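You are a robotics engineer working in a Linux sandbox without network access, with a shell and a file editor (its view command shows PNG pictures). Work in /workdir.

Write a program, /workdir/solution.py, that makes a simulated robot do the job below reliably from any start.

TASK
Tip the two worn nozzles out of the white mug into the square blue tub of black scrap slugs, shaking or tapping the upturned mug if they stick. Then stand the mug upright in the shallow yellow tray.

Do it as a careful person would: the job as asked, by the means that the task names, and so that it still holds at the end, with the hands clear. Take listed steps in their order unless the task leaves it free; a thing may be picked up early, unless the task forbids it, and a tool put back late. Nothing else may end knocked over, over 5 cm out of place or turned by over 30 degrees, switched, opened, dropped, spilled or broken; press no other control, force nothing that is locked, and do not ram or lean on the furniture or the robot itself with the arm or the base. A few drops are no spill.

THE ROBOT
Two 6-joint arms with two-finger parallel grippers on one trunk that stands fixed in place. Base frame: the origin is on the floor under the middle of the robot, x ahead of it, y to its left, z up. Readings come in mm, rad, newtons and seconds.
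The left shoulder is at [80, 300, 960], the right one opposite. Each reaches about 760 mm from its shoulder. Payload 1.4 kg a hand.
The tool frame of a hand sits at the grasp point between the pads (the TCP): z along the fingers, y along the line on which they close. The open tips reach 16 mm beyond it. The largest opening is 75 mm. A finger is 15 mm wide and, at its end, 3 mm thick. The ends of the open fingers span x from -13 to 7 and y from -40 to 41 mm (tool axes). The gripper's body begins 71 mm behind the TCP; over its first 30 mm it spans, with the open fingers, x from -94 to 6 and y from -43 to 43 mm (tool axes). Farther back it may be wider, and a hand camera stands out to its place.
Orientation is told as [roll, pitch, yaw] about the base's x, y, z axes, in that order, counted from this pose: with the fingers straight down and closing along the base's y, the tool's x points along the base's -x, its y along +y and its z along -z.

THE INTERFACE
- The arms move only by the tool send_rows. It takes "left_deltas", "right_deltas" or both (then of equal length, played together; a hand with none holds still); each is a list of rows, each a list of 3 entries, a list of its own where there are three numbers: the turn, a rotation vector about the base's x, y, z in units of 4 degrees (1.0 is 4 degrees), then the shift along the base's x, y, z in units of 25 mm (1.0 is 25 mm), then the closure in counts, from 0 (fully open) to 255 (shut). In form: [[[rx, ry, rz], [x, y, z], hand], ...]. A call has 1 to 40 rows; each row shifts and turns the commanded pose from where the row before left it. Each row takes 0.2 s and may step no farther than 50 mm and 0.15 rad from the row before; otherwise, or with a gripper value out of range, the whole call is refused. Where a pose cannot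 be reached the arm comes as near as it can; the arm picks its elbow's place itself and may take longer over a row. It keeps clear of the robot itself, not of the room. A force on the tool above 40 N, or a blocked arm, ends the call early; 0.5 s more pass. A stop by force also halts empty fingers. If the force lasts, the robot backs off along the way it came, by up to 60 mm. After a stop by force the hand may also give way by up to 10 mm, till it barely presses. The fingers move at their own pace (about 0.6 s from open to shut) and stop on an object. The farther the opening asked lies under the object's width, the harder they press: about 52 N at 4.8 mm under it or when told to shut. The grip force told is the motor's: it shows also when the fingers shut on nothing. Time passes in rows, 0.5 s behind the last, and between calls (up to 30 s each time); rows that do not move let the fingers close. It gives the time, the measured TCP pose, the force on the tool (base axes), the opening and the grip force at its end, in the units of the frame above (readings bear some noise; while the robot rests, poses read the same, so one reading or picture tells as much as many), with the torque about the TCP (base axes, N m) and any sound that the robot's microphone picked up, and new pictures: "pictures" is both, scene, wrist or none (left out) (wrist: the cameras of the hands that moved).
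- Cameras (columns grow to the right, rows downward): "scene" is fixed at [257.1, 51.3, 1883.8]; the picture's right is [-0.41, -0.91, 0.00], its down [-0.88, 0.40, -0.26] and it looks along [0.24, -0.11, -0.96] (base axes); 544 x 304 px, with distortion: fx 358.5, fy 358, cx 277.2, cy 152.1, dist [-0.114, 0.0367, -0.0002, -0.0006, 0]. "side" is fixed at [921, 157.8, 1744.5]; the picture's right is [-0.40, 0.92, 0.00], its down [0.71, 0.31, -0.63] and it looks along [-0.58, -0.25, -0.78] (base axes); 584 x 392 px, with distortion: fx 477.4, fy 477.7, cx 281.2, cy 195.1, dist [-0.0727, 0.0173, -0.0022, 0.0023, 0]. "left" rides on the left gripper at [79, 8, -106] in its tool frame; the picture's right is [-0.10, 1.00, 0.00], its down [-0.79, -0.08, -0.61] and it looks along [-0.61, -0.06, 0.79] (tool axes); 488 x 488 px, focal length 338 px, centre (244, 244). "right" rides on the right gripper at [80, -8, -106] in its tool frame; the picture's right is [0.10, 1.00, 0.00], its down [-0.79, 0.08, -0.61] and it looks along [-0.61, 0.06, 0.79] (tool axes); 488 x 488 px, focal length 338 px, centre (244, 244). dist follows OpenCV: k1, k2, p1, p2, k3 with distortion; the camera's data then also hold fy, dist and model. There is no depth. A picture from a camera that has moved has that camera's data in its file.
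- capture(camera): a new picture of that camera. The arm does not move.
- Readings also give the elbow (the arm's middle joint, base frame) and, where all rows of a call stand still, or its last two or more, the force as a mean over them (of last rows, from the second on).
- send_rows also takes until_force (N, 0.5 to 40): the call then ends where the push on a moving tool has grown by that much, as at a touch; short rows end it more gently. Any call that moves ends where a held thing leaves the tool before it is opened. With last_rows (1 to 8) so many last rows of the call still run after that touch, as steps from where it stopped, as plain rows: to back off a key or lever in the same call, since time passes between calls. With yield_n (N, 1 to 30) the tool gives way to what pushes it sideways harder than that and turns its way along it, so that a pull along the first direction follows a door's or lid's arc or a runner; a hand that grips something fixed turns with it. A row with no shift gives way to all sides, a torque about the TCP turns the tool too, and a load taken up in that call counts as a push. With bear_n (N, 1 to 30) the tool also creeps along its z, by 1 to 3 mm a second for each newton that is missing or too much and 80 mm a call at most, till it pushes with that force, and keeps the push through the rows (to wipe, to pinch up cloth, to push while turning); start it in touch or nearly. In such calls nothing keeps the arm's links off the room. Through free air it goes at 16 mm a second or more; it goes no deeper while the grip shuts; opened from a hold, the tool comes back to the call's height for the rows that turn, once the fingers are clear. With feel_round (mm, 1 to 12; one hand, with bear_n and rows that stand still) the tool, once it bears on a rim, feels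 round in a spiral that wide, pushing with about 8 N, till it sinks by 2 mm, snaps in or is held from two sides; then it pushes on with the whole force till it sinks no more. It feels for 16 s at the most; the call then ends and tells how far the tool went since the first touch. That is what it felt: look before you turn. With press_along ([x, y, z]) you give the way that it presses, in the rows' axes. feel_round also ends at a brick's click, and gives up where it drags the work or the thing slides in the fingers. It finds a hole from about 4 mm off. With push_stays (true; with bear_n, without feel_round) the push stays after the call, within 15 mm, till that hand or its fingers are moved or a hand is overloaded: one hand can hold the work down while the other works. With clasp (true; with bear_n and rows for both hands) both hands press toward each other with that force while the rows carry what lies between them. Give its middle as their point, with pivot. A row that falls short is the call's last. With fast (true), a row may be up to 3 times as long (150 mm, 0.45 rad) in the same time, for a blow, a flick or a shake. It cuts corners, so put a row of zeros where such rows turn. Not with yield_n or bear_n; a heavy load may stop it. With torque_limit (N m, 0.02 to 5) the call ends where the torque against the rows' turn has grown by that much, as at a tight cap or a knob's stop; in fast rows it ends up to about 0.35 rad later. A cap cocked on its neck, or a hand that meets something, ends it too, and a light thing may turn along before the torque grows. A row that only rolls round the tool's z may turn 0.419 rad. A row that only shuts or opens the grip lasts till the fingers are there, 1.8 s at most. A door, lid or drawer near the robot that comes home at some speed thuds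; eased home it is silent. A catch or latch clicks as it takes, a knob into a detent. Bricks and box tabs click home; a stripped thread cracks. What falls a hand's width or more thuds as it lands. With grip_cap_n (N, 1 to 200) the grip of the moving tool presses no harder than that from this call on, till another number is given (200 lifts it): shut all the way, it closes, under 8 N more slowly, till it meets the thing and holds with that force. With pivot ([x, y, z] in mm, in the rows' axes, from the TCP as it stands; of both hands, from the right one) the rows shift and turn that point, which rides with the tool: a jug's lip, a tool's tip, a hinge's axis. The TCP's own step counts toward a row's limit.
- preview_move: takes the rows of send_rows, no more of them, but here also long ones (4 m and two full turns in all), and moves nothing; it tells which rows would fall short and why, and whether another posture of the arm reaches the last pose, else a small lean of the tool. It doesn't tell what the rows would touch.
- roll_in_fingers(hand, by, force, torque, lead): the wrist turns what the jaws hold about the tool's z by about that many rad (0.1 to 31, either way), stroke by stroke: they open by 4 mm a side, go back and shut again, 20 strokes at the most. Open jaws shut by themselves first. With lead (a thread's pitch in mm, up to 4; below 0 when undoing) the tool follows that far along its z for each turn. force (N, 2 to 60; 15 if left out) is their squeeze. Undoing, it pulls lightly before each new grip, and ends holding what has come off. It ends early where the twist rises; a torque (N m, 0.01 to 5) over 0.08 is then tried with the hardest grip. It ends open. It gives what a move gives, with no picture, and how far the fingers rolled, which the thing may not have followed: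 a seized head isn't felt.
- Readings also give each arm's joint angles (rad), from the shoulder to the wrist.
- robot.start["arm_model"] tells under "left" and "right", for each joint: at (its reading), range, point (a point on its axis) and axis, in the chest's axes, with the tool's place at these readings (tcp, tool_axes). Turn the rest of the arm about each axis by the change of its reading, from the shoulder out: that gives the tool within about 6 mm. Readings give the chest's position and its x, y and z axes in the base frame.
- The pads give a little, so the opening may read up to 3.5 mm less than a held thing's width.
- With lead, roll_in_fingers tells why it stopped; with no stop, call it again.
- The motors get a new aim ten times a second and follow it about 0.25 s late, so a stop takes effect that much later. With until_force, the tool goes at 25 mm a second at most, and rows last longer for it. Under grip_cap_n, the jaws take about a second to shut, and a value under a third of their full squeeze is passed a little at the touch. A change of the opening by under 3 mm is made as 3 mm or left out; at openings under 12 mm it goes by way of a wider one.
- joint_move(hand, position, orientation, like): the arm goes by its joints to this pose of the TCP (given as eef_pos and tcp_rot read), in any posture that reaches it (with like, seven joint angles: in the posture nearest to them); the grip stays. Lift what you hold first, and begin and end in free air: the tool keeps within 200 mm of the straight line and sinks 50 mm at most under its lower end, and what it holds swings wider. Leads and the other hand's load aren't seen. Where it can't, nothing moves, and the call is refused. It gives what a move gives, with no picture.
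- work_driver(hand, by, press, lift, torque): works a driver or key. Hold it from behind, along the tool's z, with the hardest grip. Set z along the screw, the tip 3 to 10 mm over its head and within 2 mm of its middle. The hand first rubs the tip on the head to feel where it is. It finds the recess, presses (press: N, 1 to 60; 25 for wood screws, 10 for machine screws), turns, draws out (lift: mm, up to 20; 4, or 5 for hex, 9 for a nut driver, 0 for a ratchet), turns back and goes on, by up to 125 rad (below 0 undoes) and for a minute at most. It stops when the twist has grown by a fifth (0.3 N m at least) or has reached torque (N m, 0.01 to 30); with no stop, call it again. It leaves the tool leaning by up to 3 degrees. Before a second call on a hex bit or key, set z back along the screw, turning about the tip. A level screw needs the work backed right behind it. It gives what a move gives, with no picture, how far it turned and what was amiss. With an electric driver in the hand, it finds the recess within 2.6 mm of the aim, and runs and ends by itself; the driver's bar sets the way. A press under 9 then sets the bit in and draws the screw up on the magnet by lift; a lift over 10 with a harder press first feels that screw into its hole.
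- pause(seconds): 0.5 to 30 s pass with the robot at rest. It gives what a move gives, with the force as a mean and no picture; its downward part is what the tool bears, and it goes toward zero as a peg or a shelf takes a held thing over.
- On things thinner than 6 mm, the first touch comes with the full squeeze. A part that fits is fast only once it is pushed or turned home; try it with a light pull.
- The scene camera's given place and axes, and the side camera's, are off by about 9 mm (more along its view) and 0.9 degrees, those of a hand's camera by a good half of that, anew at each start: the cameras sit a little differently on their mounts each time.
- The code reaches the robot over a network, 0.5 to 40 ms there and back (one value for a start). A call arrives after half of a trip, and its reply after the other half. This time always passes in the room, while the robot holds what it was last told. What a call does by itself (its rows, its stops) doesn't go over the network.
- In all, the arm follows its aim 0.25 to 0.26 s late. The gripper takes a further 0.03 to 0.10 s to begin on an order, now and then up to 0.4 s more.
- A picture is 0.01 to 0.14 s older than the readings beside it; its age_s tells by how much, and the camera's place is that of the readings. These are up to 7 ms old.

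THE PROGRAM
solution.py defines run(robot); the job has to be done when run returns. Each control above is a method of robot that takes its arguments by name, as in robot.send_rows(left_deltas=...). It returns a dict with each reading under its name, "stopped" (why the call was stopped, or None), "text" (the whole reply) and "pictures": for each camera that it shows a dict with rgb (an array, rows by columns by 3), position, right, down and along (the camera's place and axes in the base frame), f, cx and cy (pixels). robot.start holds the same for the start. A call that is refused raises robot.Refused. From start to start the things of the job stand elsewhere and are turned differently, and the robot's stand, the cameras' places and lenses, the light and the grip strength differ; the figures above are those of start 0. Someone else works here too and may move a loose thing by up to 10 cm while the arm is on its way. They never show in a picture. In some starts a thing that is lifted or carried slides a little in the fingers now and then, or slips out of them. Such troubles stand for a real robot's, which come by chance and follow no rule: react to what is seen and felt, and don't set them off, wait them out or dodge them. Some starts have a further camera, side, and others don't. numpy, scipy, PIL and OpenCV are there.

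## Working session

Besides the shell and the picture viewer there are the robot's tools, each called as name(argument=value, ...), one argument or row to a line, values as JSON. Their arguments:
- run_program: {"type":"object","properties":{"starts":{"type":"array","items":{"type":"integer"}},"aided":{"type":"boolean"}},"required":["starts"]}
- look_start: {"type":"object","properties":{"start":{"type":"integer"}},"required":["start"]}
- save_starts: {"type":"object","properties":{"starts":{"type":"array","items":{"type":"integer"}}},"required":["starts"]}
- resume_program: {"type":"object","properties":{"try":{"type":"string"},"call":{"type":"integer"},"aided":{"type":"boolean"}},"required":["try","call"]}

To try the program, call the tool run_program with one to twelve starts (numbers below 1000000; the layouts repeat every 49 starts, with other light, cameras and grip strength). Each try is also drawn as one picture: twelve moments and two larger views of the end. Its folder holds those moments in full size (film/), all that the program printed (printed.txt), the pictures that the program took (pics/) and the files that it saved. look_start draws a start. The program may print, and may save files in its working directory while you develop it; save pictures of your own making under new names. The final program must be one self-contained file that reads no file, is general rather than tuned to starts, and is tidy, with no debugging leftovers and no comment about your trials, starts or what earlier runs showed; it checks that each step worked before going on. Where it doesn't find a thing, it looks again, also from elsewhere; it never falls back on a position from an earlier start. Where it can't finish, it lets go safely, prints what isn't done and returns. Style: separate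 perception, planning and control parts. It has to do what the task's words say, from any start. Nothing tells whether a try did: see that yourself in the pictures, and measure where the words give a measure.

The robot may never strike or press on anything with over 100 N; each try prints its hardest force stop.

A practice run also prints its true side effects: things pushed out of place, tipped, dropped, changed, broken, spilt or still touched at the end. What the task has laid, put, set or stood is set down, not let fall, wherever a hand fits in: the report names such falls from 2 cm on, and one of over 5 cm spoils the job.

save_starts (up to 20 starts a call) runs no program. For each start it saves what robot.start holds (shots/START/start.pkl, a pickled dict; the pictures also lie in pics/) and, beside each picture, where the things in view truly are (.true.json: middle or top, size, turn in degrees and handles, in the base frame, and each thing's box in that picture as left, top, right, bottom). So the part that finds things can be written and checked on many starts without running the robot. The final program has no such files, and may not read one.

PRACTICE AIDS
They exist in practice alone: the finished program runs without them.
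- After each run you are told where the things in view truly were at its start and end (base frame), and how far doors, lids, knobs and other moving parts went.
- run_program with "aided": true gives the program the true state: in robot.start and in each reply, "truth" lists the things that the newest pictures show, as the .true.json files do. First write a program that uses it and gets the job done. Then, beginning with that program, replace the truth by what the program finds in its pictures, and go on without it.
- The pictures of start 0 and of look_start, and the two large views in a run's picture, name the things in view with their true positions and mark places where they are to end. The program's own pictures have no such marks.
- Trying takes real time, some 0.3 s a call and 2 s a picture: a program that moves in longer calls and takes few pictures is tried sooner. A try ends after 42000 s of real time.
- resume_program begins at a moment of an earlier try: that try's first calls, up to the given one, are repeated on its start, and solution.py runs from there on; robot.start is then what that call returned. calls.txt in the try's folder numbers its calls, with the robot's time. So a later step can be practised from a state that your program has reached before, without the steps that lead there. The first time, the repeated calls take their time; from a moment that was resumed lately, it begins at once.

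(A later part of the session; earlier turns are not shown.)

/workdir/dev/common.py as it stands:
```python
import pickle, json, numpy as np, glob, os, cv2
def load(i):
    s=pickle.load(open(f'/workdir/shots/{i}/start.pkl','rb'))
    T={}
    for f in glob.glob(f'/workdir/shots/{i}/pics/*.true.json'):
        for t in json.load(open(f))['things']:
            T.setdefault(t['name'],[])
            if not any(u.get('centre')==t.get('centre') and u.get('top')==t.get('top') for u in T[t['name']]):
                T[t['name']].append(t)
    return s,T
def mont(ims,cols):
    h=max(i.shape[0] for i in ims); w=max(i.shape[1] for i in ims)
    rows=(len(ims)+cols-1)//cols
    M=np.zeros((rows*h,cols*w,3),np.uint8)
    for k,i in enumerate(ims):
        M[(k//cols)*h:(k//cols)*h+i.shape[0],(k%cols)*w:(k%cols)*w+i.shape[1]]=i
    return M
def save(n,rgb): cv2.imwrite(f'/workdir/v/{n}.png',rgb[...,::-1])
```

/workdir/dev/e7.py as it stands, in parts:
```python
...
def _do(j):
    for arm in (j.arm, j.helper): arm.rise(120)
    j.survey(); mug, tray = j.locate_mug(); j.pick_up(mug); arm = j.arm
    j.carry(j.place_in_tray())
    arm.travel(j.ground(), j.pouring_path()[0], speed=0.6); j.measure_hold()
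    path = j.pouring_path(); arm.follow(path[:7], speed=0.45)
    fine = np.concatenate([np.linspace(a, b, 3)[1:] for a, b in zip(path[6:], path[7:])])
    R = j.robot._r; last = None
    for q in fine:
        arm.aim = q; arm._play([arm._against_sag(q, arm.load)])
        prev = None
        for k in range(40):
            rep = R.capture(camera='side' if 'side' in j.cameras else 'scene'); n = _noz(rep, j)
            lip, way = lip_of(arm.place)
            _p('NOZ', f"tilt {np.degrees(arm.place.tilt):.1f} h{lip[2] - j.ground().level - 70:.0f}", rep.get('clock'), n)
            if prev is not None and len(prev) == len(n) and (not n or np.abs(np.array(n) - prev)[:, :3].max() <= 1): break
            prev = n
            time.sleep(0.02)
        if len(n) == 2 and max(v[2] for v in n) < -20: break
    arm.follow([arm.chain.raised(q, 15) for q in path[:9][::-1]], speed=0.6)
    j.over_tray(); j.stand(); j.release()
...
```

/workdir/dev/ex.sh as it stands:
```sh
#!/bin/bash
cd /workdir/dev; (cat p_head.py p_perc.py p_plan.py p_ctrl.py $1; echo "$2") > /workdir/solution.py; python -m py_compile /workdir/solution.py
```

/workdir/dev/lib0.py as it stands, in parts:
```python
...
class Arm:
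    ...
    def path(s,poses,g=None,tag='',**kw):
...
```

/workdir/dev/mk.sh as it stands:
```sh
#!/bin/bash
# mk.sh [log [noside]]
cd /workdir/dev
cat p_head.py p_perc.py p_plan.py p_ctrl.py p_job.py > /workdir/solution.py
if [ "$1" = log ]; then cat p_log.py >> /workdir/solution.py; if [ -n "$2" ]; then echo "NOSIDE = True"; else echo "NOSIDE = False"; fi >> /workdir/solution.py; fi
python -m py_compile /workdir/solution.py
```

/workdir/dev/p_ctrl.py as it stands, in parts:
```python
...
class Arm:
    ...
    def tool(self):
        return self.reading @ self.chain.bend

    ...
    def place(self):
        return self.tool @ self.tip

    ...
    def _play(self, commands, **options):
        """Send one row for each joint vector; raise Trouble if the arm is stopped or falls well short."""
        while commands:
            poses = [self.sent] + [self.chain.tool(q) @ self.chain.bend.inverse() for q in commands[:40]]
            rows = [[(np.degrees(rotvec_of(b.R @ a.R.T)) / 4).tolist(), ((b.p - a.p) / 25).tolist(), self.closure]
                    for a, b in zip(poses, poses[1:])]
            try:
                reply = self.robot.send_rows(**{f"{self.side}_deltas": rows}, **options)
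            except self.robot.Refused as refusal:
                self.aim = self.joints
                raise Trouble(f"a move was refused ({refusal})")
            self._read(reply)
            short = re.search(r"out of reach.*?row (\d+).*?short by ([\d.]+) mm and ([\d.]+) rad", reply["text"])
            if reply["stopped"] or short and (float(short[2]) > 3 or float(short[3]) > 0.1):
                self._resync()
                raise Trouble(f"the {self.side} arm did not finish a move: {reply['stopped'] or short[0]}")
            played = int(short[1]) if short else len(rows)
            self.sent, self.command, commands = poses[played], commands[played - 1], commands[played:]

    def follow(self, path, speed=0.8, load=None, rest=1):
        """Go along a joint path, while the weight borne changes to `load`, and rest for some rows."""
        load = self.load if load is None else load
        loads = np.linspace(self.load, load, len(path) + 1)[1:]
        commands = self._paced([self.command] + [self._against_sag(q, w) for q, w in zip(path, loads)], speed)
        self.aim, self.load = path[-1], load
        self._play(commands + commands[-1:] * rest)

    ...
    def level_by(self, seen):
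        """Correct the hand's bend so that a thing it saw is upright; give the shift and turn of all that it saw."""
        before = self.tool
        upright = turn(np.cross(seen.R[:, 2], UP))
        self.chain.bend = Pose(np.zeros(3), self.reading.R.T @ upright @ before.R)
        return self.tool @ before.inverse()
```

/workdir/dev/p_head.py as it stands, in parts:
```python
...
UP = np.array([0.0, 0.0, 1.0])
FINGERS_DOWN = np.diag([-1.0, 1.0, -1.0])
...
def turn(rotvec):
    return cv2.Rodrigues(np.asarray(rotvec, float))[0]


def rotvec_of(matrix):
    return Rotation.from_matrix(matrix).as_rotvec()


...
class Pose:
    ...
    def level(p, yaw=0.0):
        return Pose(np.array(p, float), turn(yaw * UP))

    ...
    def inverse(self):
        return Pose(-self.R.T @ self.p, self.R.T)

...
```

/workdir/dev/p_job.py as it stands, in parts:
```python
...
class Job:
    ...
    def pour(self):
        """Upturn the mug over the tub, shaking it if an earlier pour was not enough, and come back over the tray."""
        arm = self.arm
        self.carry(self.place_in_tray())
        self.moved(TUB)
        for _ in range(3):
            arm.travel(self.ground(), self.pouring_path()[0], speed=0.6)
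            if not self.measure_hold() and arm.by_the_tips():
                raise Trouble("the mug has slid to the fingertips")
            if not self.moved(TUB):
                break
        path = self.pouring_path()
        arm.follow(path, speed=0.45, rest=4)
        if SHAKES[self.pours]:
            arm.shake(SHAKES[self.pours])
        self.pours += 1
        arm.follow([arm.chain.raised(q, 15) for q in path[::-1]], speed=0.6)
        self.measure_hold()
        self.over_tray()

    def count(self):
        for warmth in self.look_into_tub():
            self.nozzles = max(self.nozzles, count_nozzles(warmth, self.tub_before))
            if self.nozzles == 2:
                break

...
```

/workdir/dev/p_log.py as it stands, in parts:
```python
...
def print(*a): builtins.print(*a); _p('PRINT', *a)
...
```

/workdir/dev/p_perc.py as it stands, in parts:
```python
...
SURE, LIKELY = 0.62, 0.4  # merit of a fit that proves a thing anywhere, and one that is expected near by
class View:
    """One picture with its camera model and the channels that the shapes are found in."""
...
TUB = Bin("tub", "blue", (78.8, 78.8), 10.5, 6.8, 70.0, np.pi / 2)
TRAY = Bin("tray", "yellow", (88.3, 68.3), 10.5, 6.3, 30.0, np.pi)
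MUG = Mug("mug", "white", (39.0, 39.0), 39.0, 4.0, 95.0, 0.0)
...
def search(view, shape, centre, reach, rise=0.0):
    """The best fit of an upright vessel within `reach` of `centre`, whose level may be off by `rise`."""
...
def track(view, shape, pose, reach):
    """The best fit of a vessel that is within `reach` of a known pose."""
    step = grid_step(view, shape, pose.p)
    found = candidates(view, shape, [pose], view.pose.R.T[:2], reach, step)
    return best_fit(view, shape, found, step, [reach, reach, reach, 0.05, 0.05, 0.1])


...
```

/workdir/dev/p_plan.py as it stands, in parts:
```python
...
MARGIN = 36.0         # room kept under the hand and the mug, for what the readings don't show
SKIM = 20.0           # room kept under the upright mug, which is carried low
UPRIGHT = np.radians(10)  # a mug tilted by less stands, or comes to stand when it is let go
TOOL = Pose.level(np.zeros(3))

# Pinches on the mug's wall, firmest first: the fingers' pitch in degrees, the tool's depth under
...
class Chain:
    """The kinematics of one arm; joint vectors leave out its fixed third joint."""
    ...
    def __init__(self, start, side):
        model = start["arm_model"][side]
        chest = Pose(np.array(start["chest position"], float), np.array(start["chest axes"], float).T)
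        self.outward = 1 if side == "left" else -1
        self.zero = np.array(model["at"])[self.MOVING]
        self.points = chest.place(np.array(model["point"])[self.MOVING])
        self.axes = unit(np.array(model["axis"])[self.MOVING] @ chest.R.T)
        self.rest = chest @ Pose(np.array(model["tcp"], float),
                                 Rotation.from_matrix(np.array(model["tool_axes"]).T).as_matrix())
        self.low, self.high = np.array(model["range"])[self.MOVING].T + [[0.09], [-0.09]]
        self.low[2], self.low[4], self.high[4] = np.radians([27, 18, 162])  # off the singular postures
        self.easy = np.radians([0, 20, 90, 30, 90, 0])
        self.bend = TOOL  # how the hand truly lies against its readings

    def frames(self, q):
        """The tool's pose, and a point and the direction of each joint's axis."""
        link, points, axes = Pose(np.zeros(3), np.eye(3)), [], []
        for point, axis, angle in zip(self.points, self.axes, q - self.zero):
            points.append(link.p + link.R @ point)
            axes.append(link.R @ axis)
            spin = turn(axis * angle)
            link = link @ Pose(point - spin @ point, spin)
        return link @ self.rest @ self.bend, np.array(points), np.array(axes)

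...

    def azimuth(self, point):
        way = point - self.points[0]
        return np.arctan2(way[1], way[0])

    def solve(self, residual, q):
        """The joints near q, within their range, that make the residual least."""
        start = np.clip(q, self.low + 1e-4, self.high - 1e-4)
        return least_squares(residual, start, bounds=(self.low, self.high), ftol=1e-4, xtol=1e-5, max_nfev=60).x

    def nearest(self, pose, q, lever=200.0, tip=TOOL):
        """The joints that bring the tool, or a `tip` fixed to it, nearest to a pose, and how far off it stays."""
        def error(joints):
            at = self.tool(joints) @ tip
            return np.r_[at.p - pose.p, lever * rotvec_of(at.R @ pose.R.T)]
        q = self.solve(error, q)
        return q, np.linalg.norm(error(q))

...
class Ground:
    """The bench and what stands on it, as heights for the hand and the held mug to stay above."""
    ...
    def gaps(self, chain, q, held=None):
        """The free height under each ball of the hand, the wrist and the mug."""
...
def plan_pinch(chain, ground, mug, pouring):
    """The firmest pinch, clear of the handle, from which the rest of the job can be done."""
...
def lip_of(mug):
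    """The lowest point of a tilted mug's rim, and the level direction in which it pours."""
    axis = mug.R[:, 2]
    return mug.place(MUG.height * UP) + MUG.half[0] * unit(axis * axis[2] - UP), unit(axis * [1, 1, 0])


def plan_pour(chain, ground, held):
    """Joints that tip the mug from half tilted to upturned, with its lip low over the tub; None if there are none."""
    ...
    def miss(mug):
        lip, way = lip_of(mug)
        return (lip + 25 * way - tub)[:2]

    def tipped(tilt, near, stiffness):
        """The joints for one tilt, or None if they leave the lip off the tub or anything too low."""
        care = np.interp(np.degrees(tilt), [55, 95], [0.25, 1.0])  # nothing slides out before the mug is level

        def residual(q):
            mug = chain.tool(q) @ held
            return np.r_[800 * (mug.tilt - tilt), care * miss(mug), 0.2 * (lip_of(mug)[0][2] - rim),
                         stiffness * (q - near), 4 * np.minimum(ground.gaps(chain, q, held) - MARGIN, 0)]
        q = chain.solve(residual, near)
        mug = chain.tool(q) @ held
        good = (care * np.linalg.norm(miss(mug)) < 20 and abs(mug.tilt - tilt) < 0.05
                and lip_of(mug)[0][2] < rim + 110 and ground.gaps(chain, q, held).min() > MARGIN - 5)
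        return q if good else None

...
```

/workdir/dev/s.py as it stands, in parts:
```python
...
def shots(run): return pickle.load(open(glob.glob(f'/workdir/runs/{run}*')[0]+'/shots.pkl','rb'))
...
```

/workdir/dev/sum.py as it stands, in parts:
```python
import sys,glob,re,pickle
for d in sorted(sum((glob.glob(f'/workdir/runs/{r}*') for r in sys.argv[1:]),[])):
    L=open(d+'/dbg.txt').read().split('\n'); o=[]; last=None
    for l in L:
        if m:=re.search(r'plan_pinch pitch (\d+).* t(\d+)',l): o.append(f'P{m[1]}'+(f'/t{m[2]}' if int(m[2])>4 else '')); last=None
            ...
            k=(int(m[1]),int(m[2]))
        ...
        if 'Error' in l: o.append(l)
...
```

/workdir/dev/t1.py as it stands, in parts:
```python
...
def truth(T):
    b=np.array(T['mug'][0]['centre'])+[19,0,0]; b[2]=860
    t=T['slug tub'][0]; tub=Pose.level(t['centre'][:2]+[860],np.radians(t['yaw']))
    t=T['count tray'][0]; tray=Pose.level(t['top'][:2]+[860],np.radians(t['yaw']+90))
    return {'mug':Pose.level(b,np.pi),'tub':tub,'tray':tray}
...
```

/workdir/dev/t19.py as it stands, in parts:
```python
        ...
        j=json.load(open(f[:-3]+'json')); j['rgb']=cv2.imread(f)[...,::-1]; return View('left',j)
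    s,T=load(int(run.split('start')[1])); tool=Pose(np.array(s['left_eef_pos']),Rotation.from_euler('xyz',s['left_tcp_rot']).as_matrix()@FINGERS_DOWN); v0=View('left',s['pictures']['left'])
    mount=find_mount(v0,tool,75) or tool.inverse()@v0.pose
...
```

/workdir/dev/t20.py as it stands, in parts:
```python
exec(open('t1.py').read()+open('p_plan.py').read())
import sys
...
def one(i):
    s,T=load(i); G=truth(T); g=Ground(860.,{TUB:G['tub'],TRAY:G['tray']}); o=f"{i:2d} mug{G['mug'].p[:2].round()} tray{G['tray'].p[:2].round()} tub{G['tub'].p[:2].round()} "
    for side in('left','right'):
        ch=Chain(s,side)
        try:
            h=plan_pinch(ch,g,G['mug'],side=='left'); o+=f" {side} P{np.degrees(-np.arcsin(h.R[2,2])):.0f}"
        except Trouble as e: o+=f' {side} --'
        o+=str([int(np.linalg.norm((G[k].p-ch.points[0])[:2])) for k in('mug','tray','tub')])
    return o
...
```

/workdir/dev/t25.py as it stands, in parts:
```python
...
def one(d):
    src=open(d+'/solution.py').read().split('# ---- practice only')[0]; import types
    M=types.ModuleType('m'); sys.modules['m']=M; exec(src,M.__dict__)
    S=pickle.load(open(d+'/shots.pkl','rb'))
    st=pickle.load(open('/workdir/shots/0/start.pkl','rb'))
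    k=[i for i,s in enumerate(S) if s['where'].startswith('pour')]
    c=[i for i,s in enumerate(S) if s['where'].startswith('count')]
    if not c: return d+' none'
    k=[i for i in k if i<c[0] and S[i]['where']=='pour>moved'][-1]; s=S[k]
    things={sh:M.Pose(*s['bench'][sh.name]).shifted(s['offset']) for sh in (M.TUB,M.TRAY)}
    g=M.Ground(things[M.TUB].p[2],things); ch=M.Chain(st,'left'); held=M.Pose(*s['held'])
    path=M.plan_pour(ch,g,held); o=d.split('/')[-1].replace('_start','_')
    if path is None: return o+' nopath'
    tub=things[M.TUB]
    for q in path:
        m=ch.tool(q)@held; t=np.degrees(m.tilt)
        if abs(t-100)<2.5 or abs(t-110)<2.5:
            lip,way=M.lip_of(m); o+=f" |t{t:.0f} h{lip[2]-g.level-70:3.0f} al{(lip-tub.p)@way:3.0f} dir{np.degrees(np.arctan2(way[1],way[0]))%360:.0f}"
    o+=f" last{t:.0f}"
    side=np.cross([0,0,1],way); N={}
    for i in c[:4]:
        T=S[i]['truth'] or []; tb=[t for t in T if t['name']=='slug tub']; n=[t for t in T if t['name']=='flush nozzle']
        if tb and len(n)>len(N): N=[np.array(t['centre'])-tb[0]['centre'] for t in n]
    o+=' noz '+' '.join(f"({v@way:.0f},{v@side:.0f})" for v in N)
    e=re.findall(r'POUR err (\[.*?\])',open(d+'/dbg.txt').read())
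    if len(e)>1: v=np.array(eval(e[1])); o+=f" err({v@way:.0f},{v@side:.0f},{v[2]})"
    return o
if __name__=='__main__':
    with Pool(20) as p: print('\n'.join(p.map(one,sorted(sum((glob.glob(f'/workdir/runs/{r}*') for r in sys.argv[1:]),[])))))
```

View /workdir/v/m.png

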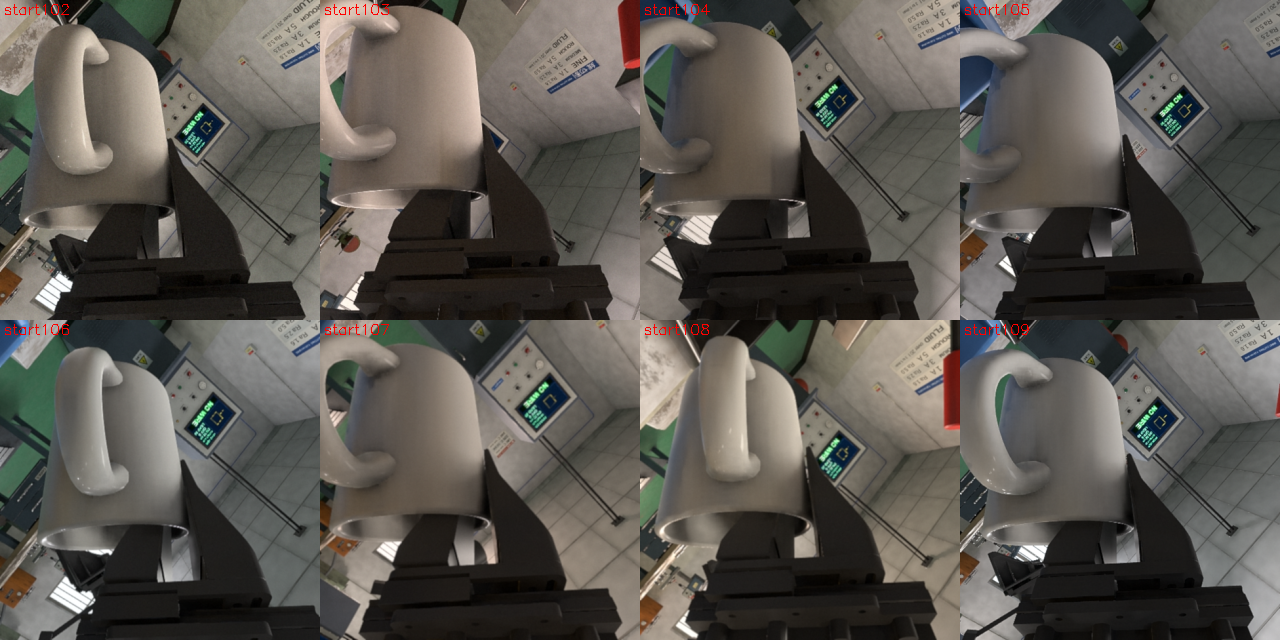

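```bash
cd /workdir/dev; cat > t27.py <<'EOF'
import sys,glob,pickle,numpy as np,re
np.set_printoptions(linewidth=200,suppress=True)
def r(v): return str(np.round(v).astype(int).tolist()).replace(' ','')
for d in sorted(sum((glob.glob(f'/workdir/runs/{x}*') for x in sys.argv[1:]),[])):
    S=pickle.load(open(d+'/shots.pkl','rb')); L=open(d+'/dbg.txt').read()
    e=re.findall(r'POUR err (\[.*?\]) tilt (\d+) (\d+)',L)
    if not e: continue
    T={t['name']:t for t in S[0]['truth']}; mug0=np.array(T['mug']['centre'])+[19,0,-47.5]; tub=np.array(T['slug tub']['centre'])-[0,0,35]
    k=[i for i,s in enumerate(S) if s['where']=='pour>measure_hold'][0]; s=S[k]
    g=[x for x in S[:k] if x['where']=='pick_up>measure_hold'][-1]
    tubb=s['bench']['tub'][0]+s['offset']; mugb=g['tool'][0]+g['tool'][1]@g['held'][0]
    a=(tubb-mugb)-(tub-mug0)
    print(d[-12:],'map',r(a),'pour',e[0][0],e[1][0] if len(e)>1 else '','arm',r(np.array(eval(e[min(1,len(e)-1)][0]))-a),'tilt',e[min(1,len(e)-1)][1:],'off',r(mugb-mug0),'dist',r((tub-mug0)[:2]))
EOF
python t27.py 025 026
```

```text
025_start100 map [-1,4,-1] pour [-4,10,-9] [-3,42,-8] arm [-2,38,-7] tilt ('54', '55') off [-1,2,0] dist [38,-345]
025_start101 map [9,3,-1] pour [7,7,-9] [10,5,-10] arm [1,2,-9] tilt ('129', '130') off [-2,3,3] dist [-31,-429]
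/025_start72 map [-15,0,-1] pour [5,-5,-22] [12,-9,-22] arm [27,-9,-21] tilt ('124', '131') off [11,3,7] dist [87,-349]
/025_start81 map [-1,4,-1] pour [-6,10,-9] [1,-2,-10] arm [2,-6,-9] tilt ('127', '130') off [-2,3,2] dist [13,-333]
/025_start84 map [12,2,-9] pour [9,7,-12] [4,4,-13] arm [-8,2,-4] tilt ('130', '130') off [-2,1,0] dist [11,-327]
/025_start86 map [-1,4,0] pour [3,10,-13] [12,-1,-12] arm [13,-5,-12] tilt ('125', '130') off [-2,2,6] dist [14,-378]
/025_start98 map [1,4,-2] pour [-1,11,-9] [-2,6,-10] arm [-3,2,-8] tilt ('130', '131') off [-1,2,1] dist [37,-321]
/025_start99 map [0,6,0] pour [-3,13,-11] [2,4,-12] arm [2,-2,-12] tilt ('122', '125') off [-3,3,4] dist [-55,-318]
026_start102 map [0,6,-1] pour [4,8,-1] [4,4,4] arm [4,-2,5] tilt ('121', '124') off [0,4,6] dist [-18,-403]
026_start103 map [1,3,-1] pour [-7,4,3] [-18,11,3] arm [-19,8,4] tilt ('132', '130') off [0,4,-7] dist [-43,-329]
026_start104 map [-1,2,-1] pour [-7,8,-8] [-5,4,-8] arm [-4,2,-7] tilt ('132', '135') off [-1,5,-1] dist [-65,-339]
026_start105 map [0,0,-1] pour [5,4,-13] [14,-9,-11] arm [14,-9,-10] tilt ('127', '135') off [-1,1,8] dist [-26,-295]
026_start106 map [11,3,-1] pour [-7,2,18] [-26,14,18] arm [-37,11,19] tilt ('129', '125') off [-7,3,-3] dist [-76,-364]
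026_start107 map [0,3,-1] pour [2,5,-7] [4,-1,-8] arm [4,-4,-7] tilt ('121', '124') off [-1,2,3] dist [-25,-306]
026_start108 map [-4,1,-1] pour [-12,-3,-2] [-16,-1,-10] arm [-12,-2,-9] tilt ('113', '115') off [-5,2,-4] dist [15,-316]
026_start109 map [-1,2,-1] pour [-2,10,-9] [2,-1,-10] arm [3,-3,-9] tilt ('125', '130') off [-3,2,4] dist [39,-294]
026_start110 map [-3,5,-1] pour [-6,5,-9] [-5,6,-9] arm [-2,1,-8] tilt ('116', '120') off [-4,4,1] dist [-54,-397]
026_start111 map [1,4,-1] pour [-14,6,5] [-26,10,4] arm [-27,6,5] tilt ('124', '118') off [-1,3,-7] dist [-32,-321]
```

```bash
cd /workdir/dev; cat > t28.py <<'EOF'
exec(open('t1.py').read()+open('p_plan.py').read())
import sys,glob,pickle,re
np.set_printoptions(linewidth=200,suppress=True)
def r(v,n=0): return str(np.round(v,n).tolist()).replace(' ','').replace('.0,',',').replace('.0]',']')
st=pickle.load(open('/workdir/shots/0/start.pkl','rb')); ch=Chain(st,'left')
rd=Pose(np.array(st['left_eef_pos']),Rotation.from_euler('xyz',st['left_tcp_rot']).as_matrix()@FINGERS_DOWN)
m0=rd.inverse()@View('left',st['pictures']['left']).pose
for d in sorted(sum((glob.glob(f'/workdir/runs/{x}*') for x in sys.argv[1:]),[])):
    S=pickle.load(open(d+'/shots.pkl','rb')); L=open(d+'/dbg.txt').read()
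    e=re.findall(r'POUR err (\[.*?\]) tilt (\d+) (\d+)',L)
    if len(e)<2: continue
    T={t['name']:t for t in S[0]['truth']}; mug0=np.array(T['mug']['centre'])+[19,0,-47.5]; tub=np.array(T['slug tub']['centre'])-[0,0,35]
    k=[i for i,s in enumerate(S) if s['where']=='pour>measure_hold'][0]; s=S[k]
    g=[x for x in S[:k] if x['where']=='pick_up>measure_hold'][-1]
    tubb=s['bench']['tub'][0]+s['offset']; mugb=g['tool'][0]+g['tool'][1]@g['held'][0]
    a=(tubb-mugb)-(tub-mug0)
    tool=Pose(*g['tool']); read=View('left',g['pic']).pose@m0.inverse()
    q=ch.nearest(read,ch.easy)[0]; t,pts,ax=ch.frames(q); w=rotvec_of(tool.R@read.R.T)
    dq=np.linalg.solve(ax[3:].T,w); dq2=np.linalg.pinv(ax[3:,:2].T)@w[:2]
    qp=np.radians(eval(re.findall(r'plan_pour \[.*?\] (\[.*?\])',L[:L.index('POUR err')+2500])[-1])); held=Pose(*s['held'])
    bend=Pose(np.zeros(3),read.R.T@tool.R); o=''
    for dd in (dq,dq2):
        D=np.r_[0,0,0,dd]; c=[19,0,47.5]; hg=Pose(*g['held'])
        def err(q,h): return (ch.tool(q+D)@h).place(c)-(ch.tool(q)@bend@h).place(c)
        o+=f" dq{r(np.degrees(dd),1)} pred{r(err(qp,held)-err(q,hg))} dt{np.degrees((ch.tool(qp+D)@held).tilt-(ch.tool(qp)@bend@held).tilt):.0f}"
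    print(d[-3:],'arm',r(np.array(eval(e[1][0]))-a),'dt',int(e[1][1])-int(e[1][2]),o)
print(r(pts-t.p),r(ax,2))
EOF
OMP_NUM_THREADS=1 python t28.py 025 026
```

```text
100 arm [-2,38,-7] dt -1  dq[0.4,-1.5,0.7] pred[-0,-0,-2] dt0 dq[0.4,-1.4,1] pred[0,-0,-2] dt0
101 arm [1,2,-9] dt -1  dq[1,-0.7,0.1] pred[4,-2,-2] dt-1 dq[1,-0.5,0.3] pred[4,-2,-2] dt-1
t72 arm [27,-9,-21] dt -7  dq[4,0.9,-0.3] pred[23,-11,-9] dt-6 dq[4,0.8,-0.4] pred[23,-11,-9] dt-6
t81 arm [2,-6,-9] dt -3  dq[0.6,-0.9,0.3] pred[2,-1,-2] dt-0 dq[0.6,-0.8,0.5] pred[2,-1,-2] dt-1
t84 arm [-8,2,-4] dt 0  dq[0.1,-0.7,0.3] pred[-1,0,-1] dt0 dq[0.1,-0.6,0.4] pred[-1,0,-1] dt0
t86 arm [13,-5,-12] dt -5  dq[3.5,0.5,-0.4] pred[21,-5,-7] dt-5 dq[3.5,0.5,-0.3] pred[21,-5,-7] dt-5
t98 arm [-3,2,-8] dt -1  dq[0.6,-1.2,0.4] pred[1,-1,-2] dt-0 dq[0.6,-1.1,0.6] pred[2,-1,-2] dt-0
t99 arm [2,-2,-12] dt -3  dq[2,-0.9,0.4] pred[9,-3,-5] dt-2 dq[2,-0.8,0.5] pred[9,-3,-5] dt-2
102 arm [4,-2,5] dt -3  dq[1.2,5.3,-2.7] pred[21,-3,-0] dt-5 dq[1.2,5.2,-2.9] pred[21,-3,-0] dt-5
103 arm [-19,8,4] dt 2  dq[-2.7,2.2,-0.8] pred[-12,5,6] dt2 dq[-2.7,1.9,-1.3] pred[-12,5,7] dt2
104 arm [-4,2,-7] dt -3  dq[0.4,0.8,-0.3] pred[4,-2,-0] dt-1 dq[0.4,0.7,-0.5] pred[3,-2,-0] dt-1
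105 arm [14,-9,-10] dt -8  dq[3.4,4.2,-2.4] pred[26,-11,-4] dt-7 dq[3.4,4.2,-2.4] pred[26,-11,-4] dt-7
106 arm [-37,11,19] dt 4  dq[-3.7,2.4,-0.8] pred[-16,6,10] dt3 dq[-3.7,2.2,-1.2] pred[-16,5,11] dt4
107 arm [4,-4,-7] dt -3  dq[1.7,2.6,-1.4] pred[14,-5,-3] dt-4 dq[1.7,2.5,-1.5] pred[14,-5,-3] dt-4
108 arm [-12,-2,-9] dt -2  dq[-0.8,3,-1.3] pred[3,-0,3] dt-1 dq[-0.8,2.9,-1.6] pred[3,-1,4] dt-1
109 arm [3,-3,-9] dt -5  dq[2,-1.3,0.6] pred[10,-3,-5] dt-2 dq[2,-1.2,0.7] pred[10,-3,-5] dt-2
110 arm [-2,1,-8] dt -4  dq[0,0.1,-0] pred[0,-0,-0] dt-0 dq[0,0.1,-0.1] pred[0,-0,-0] dt-0
111 arm [-27,6,5] dt 6  dq[-4.2,-1.1,0.7] pred[-26,6,11] dt7 dq[-4.2,-1.1,0.7] pred[-26,6,11] dt7
[[-463,-15,3],[-443,-14,44],[-316,-12,275],[-67,-7,235],[1,-5,186],[-18,-5,137]] [[0,0,-1],[-0.02,1,0],[-0.02,1,0],[-0.02,1,-0],[0.9,0.02,0.44],[-0.44,-0.04,0.9]]
```

```bash
cd /workdir/dev; cat > t29.py <<'EOF'
exec(open('t1.py').read()+open('p_plan.py').read())
import sys,glob,pickle,re
from multiprocessing import Pool
np.set_printoptions(linewidth=200,suppress=True)
def r(v,n=0): return str(np.round(v,n).tolist()).replace(' ','').replace('.0,',',').replace('.0]',']')
st=pickle.load(open('/workdir/shots/0/start.pkl','rb')); ch=Chain(st,'left')
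rd=Pose(np.array(st['left_eef_pos']),Rotation.from_euler('xyz',st['left_tcp_rot']).as_matrix()@FINGERS_DOWN)
m0=rd.inverse()@View('left',st['pictures']['left']).pose
def one(d):
    S=pickle.load(open(d+'/shots.pkl','rb')); L=open(d+'/dbg.txt').read()
    e=re.findall(r'POUR err (\[.*?\]) tilt (\d+) (\d+)',L)
    if len(e)<2 or '025_start100' in d: return
    T={t['name']:t for t in S[0]['truth']}; mug0=np.array(T['mug']['centre'])+[19,0,-47.5]; tub=np.array(T['slug tub']['centre'])-[0,0,35]
    tray=Pose.level(T['count tray']['top'][:2]+[860],np.radians(T['count tray']['yaw']+90))
    k=[i for i,s in enumerate(S) if s['where']=='pour>measure_hold'][0]; s=S[k]
    g=[x for x in S[:k] if x['where']=='pick_up>measure_hold'][-1]
    tubb=s['bench']['tub'][0]+s['offset']; mugb=g['tool'][0]+g['tool'][1]@g['held'][0]
    a=(tubb-mugb)-(tub-mug0); obs=[]
    for x in S[:[i for i,x in enumerate(S) if x['where']=='pick_up>measure_hold'][0]]:
        if x['name']!='left': continue
        v=View('left',x['pic']); read=v.pose@m0.inverse(); q=ch.nearest(read,ch.easy)[0]; mount=Pose(*x['mount']); v.pose=read@mount
        if x['where']=='locate_mug':
            f=search(v,MUG,mug0,60,rise=40); t=search(v,TRAY,tray.p,60,rise=40)
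            obs.append((q,'mug',read.inverse()@f.pose))
            if t.merit>SURE and t.doubt<4: obs.append((q,'tray',read.inverse()@t.pose))
        else:
            tool=Pose(*x['tool']); v.pose=tool@mount; f=track(v,MUG,Pose.level(mugb),35); obs.append((q,'mug',tool.inverse()@f.pose))
    qg=ch.nearest(View('left',g['pic']).pose@m0.inverse(),ch.easy)[0]
    qp=np.radians(eval(re.findall(r'plan_pour \[.*?\] (\[.*?\])',L[:L.index('POUR err')+2500])[-1]))
    return dict(n=d[-3:],obs=obs,mug0=mug0,tray=tray,qg=qg,qp=qp,hg=Pose(*g['held']),hp=Pose(*s['held']),bend=Pose(np.zeros(3),ch.tool(qg).R.T@g['tool'][1]),
        arm=np.array(eval(e[1][0]))-a,dt=int(e[1][1])-int(e[1][2]),maptray=Pose(*S[k]['bench']['tray']))
if __name__=='__main__':
    with Pool(20) as p: D=[x for x in p.map(one,sorted(sum((glob.glob(f'/workdir/runs/{x}*') for x in sys.argv[1:]),[]))) if x]
    pickle.dump(D,open('cal.pkl','wb'))
EOF
OMP_NUM_THREADS=1 python t29.py 025 026
cat > t30.py <<'EOF'
exec(open('t29.py').read().split('def one')[0])
D=pickle.load(open('cal.pkl','rb'))
def fit(x,prior,use_truth,wy=1.0,wp=1/3):
    def res(z):
        dq=z[:6]*np.radians(prior); o=[z[:6]]; P=[]
        for q,k,h in x['obs']:
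            p=ch.tool(q+dq)@h; o.append(np.degrees(p.R[:2,2])/.8)
            if k=='tray': o.append([wy*((np.degrees(p.yaw-(x['tray'] if use_truth else x['maptray']).yaw)+90)%180-90)])
            else: P.append(p.p)
        P=np.array(P); o.append(((P-(x['mug0'] if use_truth else P.mean(0)))*wp).ravel())
        return np.concatenate(o)
    s=least_squares(res,np.zeros(6)); return s.x*np.radians(prior),np.sqrt(np.mean(s.fun[6:]**2))
def pred(x,D):
    c=[19,0,47.5]; err=lambda q,h:(ch.tool(q+D)@h).place(c)-(ch.tool(q)@x['bend']@h).place(c)
    return err(x['qp'],x['hp'])-err(x['qg'],x['hg']), np.degrees((ch.tool(x['qp']+D)@x['hp']).tilt-(ch.tool(x['qp'])@x['bend']@x['hp']).tilt)
for name,a in dict(truth=([1,1,1,3,3,3],True),own=([.5,.5,.5,3,3,3],False),wrist=([1e-3]*3+[3]*3,False,1,0),noyaw=([1e-3]*3+[3]*3,False,0,0)).items():
    R=[]
    for x in D:
        dq,c=fit(x,*a); p,dt=pred(x,dq); R.append(np.r_[x['arm']-p,x['dt']-dt])
        if name=='truth': print(x['n'],[k for _,k,_ in x['obs']].count('tray'),r(np.degrees(dq),1),f'{c:.1f}','arm',r(x['arm']),'res',r(R[-1]))
    print(name,'mean',r(np.mean(R,0),1),'sd',r(np.std(R,0),1),'max',r(np.abs(R-np.mean(R,0)).max(0)))
R=[np.r_[x['arm'],x['dt']] for x in D]; print('now',r(np.mean(R,0),1),r(np.std(R,0),1),r(np.abs(R-np.mean(R,0)).max(0)))
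EOF
OMP_NUM_THREADS=1 python t30.py
```

```text
101 1 [-0.4,1,-0.1,-0.3,-1.3,-0.2] 1.0 arm [1,2,-9] res [1,2,-7,-0]
t72 1 [0.1,1.7,-0.6,1.5,2.1,1.6] 1.0 arm [27,-9,-21] res [16,-3,-10,-2]
t81 1 [-0.3,0.7,-0.1,-0.3,-0.6,1.7] 0.8 arm [2,-6,-9] res [1,-7,-6,-2]
t84 1 [-0.1,0.1,0.3,-0.9,-1,-0.3] 0.5 arm [-8,2,-4] res [-3,1,-5,-1]
t86 1 [-0,1.6,-0.8,1.3,0.3,0.1] 1.1 arm [13,-5,-12] res [5,0,-5,-1]
t98 1 [-0.4,0.4,0.1,-0.4,-1.2,0.8] 0.5 arm [-3,2,-8] res [-2,1,-7,-1]
t99 1 [-0.6,1.1,-0.5,0.6,-0.7,1.9] 0.9 arm [2,-2,-12] res [-4,-1,-6,-1]
102 1 [1.9,1.3,-0,-0.5,3.4,-4.3] 0.9 arm [4,-2,5] res [7,4,3,1]
103 1 [1,-0.7,0.7,-2.3,1.6,-1.1] 0.7 arm [-19,8,4] res [-4,3,-2,0]
104 1 [0.7,0.2,0,-0.3,2.2,2.3] 0.5 arm [-4,2,-7] res [-2,1,-5,-1]
105 1 [1.2,1.6,-0.6,1.4,3.7,-2.1] 0.8 arm [14,-9,-10] res [6,-0,-6,-2]
106 0 [1,-0.4,0.4,-3.3,1.4,-2.2] 0.7 arm [-37,11,19] res [-15,6,8,0]
107 1 [0.7,1,-0.2,0.1,2,-1.3] 0.9 arm [4,-4,-7] res [2,0,-6,0]
108 1 [1.5,-0,-0.1,-1.1,3.4,-0.3] 0.5 arm [-12,-2,-9] res [-4,-1,-13,-1]
109 1 [-0.6,1.1,-0.5,0.7,-0.9,1.8] 0.9 arm [3,-3,-9] res [-3,-3,-4,-3]
110 1 [0.2,0.7,0,-0.8,0.7,1.7] 0.8 arm [-2,1,-8] res [1,-0,-7,-3]
111 1 [-0.5,-1,0.6,-2.6,-2,-0.5] 1.0 arm [-27,6,5] res [-11,-0,-4,-0]
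truth mean [-0.5,0.2,-4.8,-0.9] sd [6.9,2.7,4.4,1.2] max [17,7,13,2]
own mean [-5.5,0.6,-5.4,-0.8] sd [5.1,2.3,4.4,1] max [12,6,12,2]
wrist mean [-5,0.7,-5.7,-0.9] sd [5.1,2.2,4.7,1.1] max [13,6,13,2]
noyaw mean [-4.6,0.7,-6.1,-1.1] sd [5.9,2.2,5,1.3] max [13,6,13,3]
now [-2.5,-0.5,-5.7,-2.1] [14.7,5.5,8.7,3.5] [34,12,24,8]
```

```bash
cd /workdir/dev
grep -l "left the tool" ../runs/02[1-6]*/dbg.txt | while read f; do echo $f $(grep "left the tool" $f | grep -v PRINT | awk '{print $1,$3,$4}'); done; ls -d ../runs/02[1-6]* | wc -l
python sum.py 021 022 023 024 025 | grep "<" | cut -c1-200
cat > t31.py <<'EOF'
exec(open('t1.py').read()+open('p_plan.py').read())
np.set_printoptions(linewidth=200,suppress=True)
for i in (0,4,10,12):
    s,T=load(i); G=truth(T); g=Ground(860.,{TUB:G['tub'],TRAY:G['tray']}); ch=Chain(s,'left')
    held=plan_pinch(ch,g,G['mug'],True).inverse(); o=str(i)
    for q in plan_pour(ch,g,held)[::2]:
        m=ch.tool(q)@held; lip,way=lip_of(m); gp=g.gaps(ch,q,held)
        o+=f" |{np.degrees(m.tilt):.0f} h{lip[2]-930:.0f} a{(lip-G['tub'].p)@way:.0f} b{gp.argmin()}"
    print(o)
EOF
OMP_NUM_THREADS=1 python t31.py
```

```text
../runs/021_start3/dbg.txt 49.9 pour>carry n6
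../runs/022_start33/dbg.txt 49.7 pour>carry n7
../runs/022_start38/dbg.txt 173.2 pour>carry n8 209.8 pour>carry n6
../runs/024_start81/dbg.txt 56.0 pour n24
../runs/026_start110/dbg.txt 282.4 pour n23
58
021_start10 P60 30,-2 -3,-4 <the mug has slid in the fingers> P60 32,-1 30,-4 | 24,-6 N2
021_start3 P60 35,-2 33,-6 32,-10 <stopped in row 6 (left hand): the held thing left the tool; th> P60 30,-2 | 12,-12 | 6,-9 N2
022_start33 P45 ?20,-1m0.63 ?20,-2m0.65 ?20,-2m0.63 ?20,-2m0.64 <stopped in row 7 (left hand): the held thing left the tool; th> P40 ?9,1m0.54 ?3,10m0.56 ?7,5m0.53 | ?1,11m0.44 | ?3,-9m0.59 ?4,-9m0.62
022_start38 P50 24,1 25,-1 ?25,-1m0.69 23,-5 22,-7 | 19,-13 | <the arm cannot stand the mug in the tray> <While letting go: the arm cannot stand the mug in the tray> lean lean P45/t30 ?29,-18m0.14 <a 
023_start36 P60 35,-2 -9,2 <the mug has slid in the fingers> P60 34,-2 | N2
023_start38 P50 29,-2 ?-11,-5m0.63 <the mug has slid in the fingers> ?-11,-5m0.63 ?-13,-5m0.63 P50 28,-2 26,-6 | N2
024_start67 P60 31,0 -9,-2 <the mug has slid in the fingers> P60 32,0 | 31,-5 29,-9 N2
024_start80 lean lean P60 30,0 -6,0 <the mug has slid in the fingers> lean P60 32,0 6,-3 <the mug has slid in the fingers> lean lean P60 31,0 14,2 <the mug has slid in the fingers> lean P60 29,0 | 27,
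024_start81 P60 30,0 ?-6,-6m0.47 ?20,17m0.46 ?21,7m0.47 ?13,12m0.43 | <stopped in row 6 (left hand): the held thing left the tool; th> lean lean lean <the mug is not found standing> lean lean lean <th
025_start72 P60 32,0 0,2 <the mug has slid in the fingers> P60 31,0 -9,-1 <the mug has slid in the fingers> P60 30,0 | 20,-7 | 18,-9 10,-9 N2
0 |55 h89 a25 b43 |65 h75 a2 b31 |75 h60 a-11 b31 |85 h43 a-18 b32 |95 h36 a-21 b18 |105 h35 a-23 b18 |115 h55 a-24 b5 |125 h76 a-25 b5 |135 h109 a-25 b14
4 |55 h64 a-37 b32 |65 h45 a-33 b32 |75 h35 a-24 b18 |85 h35 a-22 b19 |95 h36 a-23 b19 |105 h37 a-24 b5 |115 h58 a-25 b5
10 |55 h63 a-39 b43 |65 h46 a-32 b32 |75 h35 a-23 b18 |85 h35 a-23 b19 |95 h36 a-24 b19 |105 h38 a-24 b5 |115 h60 a-25 b5
12 |55 h80 a-25 b31 |65 h57 a-26 b32 |75 h38 a-25 b32 |85 h36 a-21 b18 |95 h35 a-23 b19 |105 h36 a-24 b19 |115 h56 a-24 b5 |125 h77 a-26 b5
```

```bash
cd /workdir/dev; mkdir -p old1; cp p_*.py old1/; python - <<'EOF'
import re
def sub(f,a,b):
    s=open(f).read(); assert s.count(a)==1,(f,a,s.count(a)); open(f,'w').write(s.replace(a,b))
P='p_plan.py'
sub(P,"        self.bend = TOOL  # how the hand truly lies against its readings\n","        self.skew = np.zeros(6)  # how far the joints truly are from their readings\n")
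sub(P,"zip(self.points, self.axes, q - self.zero)","zip(self.points, self.axes, q + self.skew - self.zero)")
sub(P,"link @ self.rest @ self.bend, np","link @ self.rest, np")
sub(P,"""    def azimuth(self, point):""","""    def as_read(self, q):
        \"\"\"The tool's pose as the robot itself reckons it.\"\"\"
        return self.tool(q - self.skew)

    def azimuth(self, point):""")
sub(P,"SKIM = 20.0 ","CLOSE = 26.0          # the same while pouring: from higher up the nozzles may hop out of the tub\nSKIM = 20.0 ")
sub(P,"TOOL = Pose.level(np.zeros(3))\n","THROW = 38.0          # how far beyond the lip the nozzles land\nSLIDING = np.radians([85, 115])  # tilts between which they set off\nTOOL = Pose.level(np.zeros(3))\n")
sub(P,"(lip + 25 * way - tub)","(lip + THROW * way - tub)")
sub(P,"""  # nothing slides out before the mug is level
""","""  # nothing slides out before the mug is level
        room = np.interp(np.degrees(tilt), [65, 90, 115, 125], [MARGIN, CLOSE, CLOSE, MARGIN])
""")
sub(P,"ground.gaps(chain, q, held) - MARGIN, 0)]\n        q = chain.solve(residual, near)","ground.gaps(chain, q, held) - room, 0)]\n        q = chain.solve(residual, near)")
sub(P,"ground.gaps(chain, q, held).min() > MARGIN - 5)","ground.gaps(chain, q, held).min() > room - 5)")
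C='p_ctrl.py'
sub(C,"return self.reading @ self.chain.bend","return self.reading @ self.chain.as_read(self.joints).inverse() @ self.chain.tool(self.joints)")
sub(C,"[self.chain.tool(q) @ self.chain.bend.inverse() for q in commands[:40]]","[self.chain.as_read(q) for q in commands[:40]]")
sub(C,'''        """Correct the hand's bend so that a thing it saw is upright; give the shift and turn of all that it saw."""
        before = self.tool
        upright = turn(np.cross(seen.R[:, 2], UP))
        self.chain.bend = Pose(np.zeros(3), self.reading.R.T @ upright @ before.R)
''','''        """Correct the wrist's skew so that a thing it saw is upright; give the shift and turn of all that it saw."""
        before, axes = self.tool, self.chain.frames(self.joints)[2]
        self.chain.skew[3:] += np.linalg.lstsq(axes[3:, :2].T, np.cross(seen.R[:, 2], UP)[:2], rcond=0.2)[0]
''')
J='p_job.py'
sub(J,"""        arm.follow(path, speed=0.45, rest=4)
""","""        level, steep = np.searchsorted([(arm.chain.tool(q) @ arm.held).tilt for q in path], SLIDING - 0.04)
        arm.follow(path[:level + 1], speed=0.5, rest=0)
        arm.follow(path[level:steep + 1], speed=0.15, rest=0)
        arm.follow(path[min(steep, len(path) - 1):], speed=0.45, rest=2)
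""")
EOF
grep -n "bend" p_*.py; OMP_NUM_THREADS=1 python t31.py; sed -i "s/for side in('left','right')/for side in('left',)/" t20.py; OMP_NUM_THREADS=1 python t20.py | awk '{print $1, $(NF-3), $(NF-2)}' | sed 's/\[.*//; s/left //' | tr '\n' ';'
```

```text
0 |55 h89 a13 b31 |65 h69 a-15 b43 |75 h44 a-22 b44 |85 h28 a-30 b18 |95 h26 a-34 b18 |105 h25 a-36 b18 |115 h46 a-37 b5 |125 h76 a-38 b12 |135 h110 a-37 b14
4 |55 h63 a-38 b32 |65 h44 a-34 b44 |75 h31 a-32 b18 |85 h27 a-35 b19 |95 h26 a-36 b19 |105 h27 a-37 b5 |115 h49 a-37 b5 |125 h102 a-41 b5
10 |55 h71 a-32 b43 |65 h45 a-33 b44 |75 h31 a-33 b18 |85 h27 a-35 b19 |95 h26 a-37 b19 |105 h29 a-37 b5 |115 h50 a-38 b5
12 |55 h78 a-26 b31 |65 h55 a-28 b44 |75 h33 a-30 b44 |85 h28 a-34 b18 |95 h25 a-36 b19 |105 h26 a-37 b19 |115 h46 a-37 b5 |125 h76 a-39 b5
0 P60;1 P60;2 P55;3 P60;4 P60;5 P60;6 P55;7 P60;8 P60;9 P60;10 P60;11 P60;12 P60;13 P60;14 P60;15 P60;16 P60;17 P60;18 P60;19 P60;20 P60;21 P60;22 P60;23 P60;24 P60;25 P50;26 P60;27 P60;28 P60;29 P50;30 P50;31 P60;32 P60;33 P45;34 P55;35 P60;36 P60;37 P60;38 P45;39 P55;
```

```bash
cd /workdir/dev; ./mk.sh log
```

```text
(no output)
```

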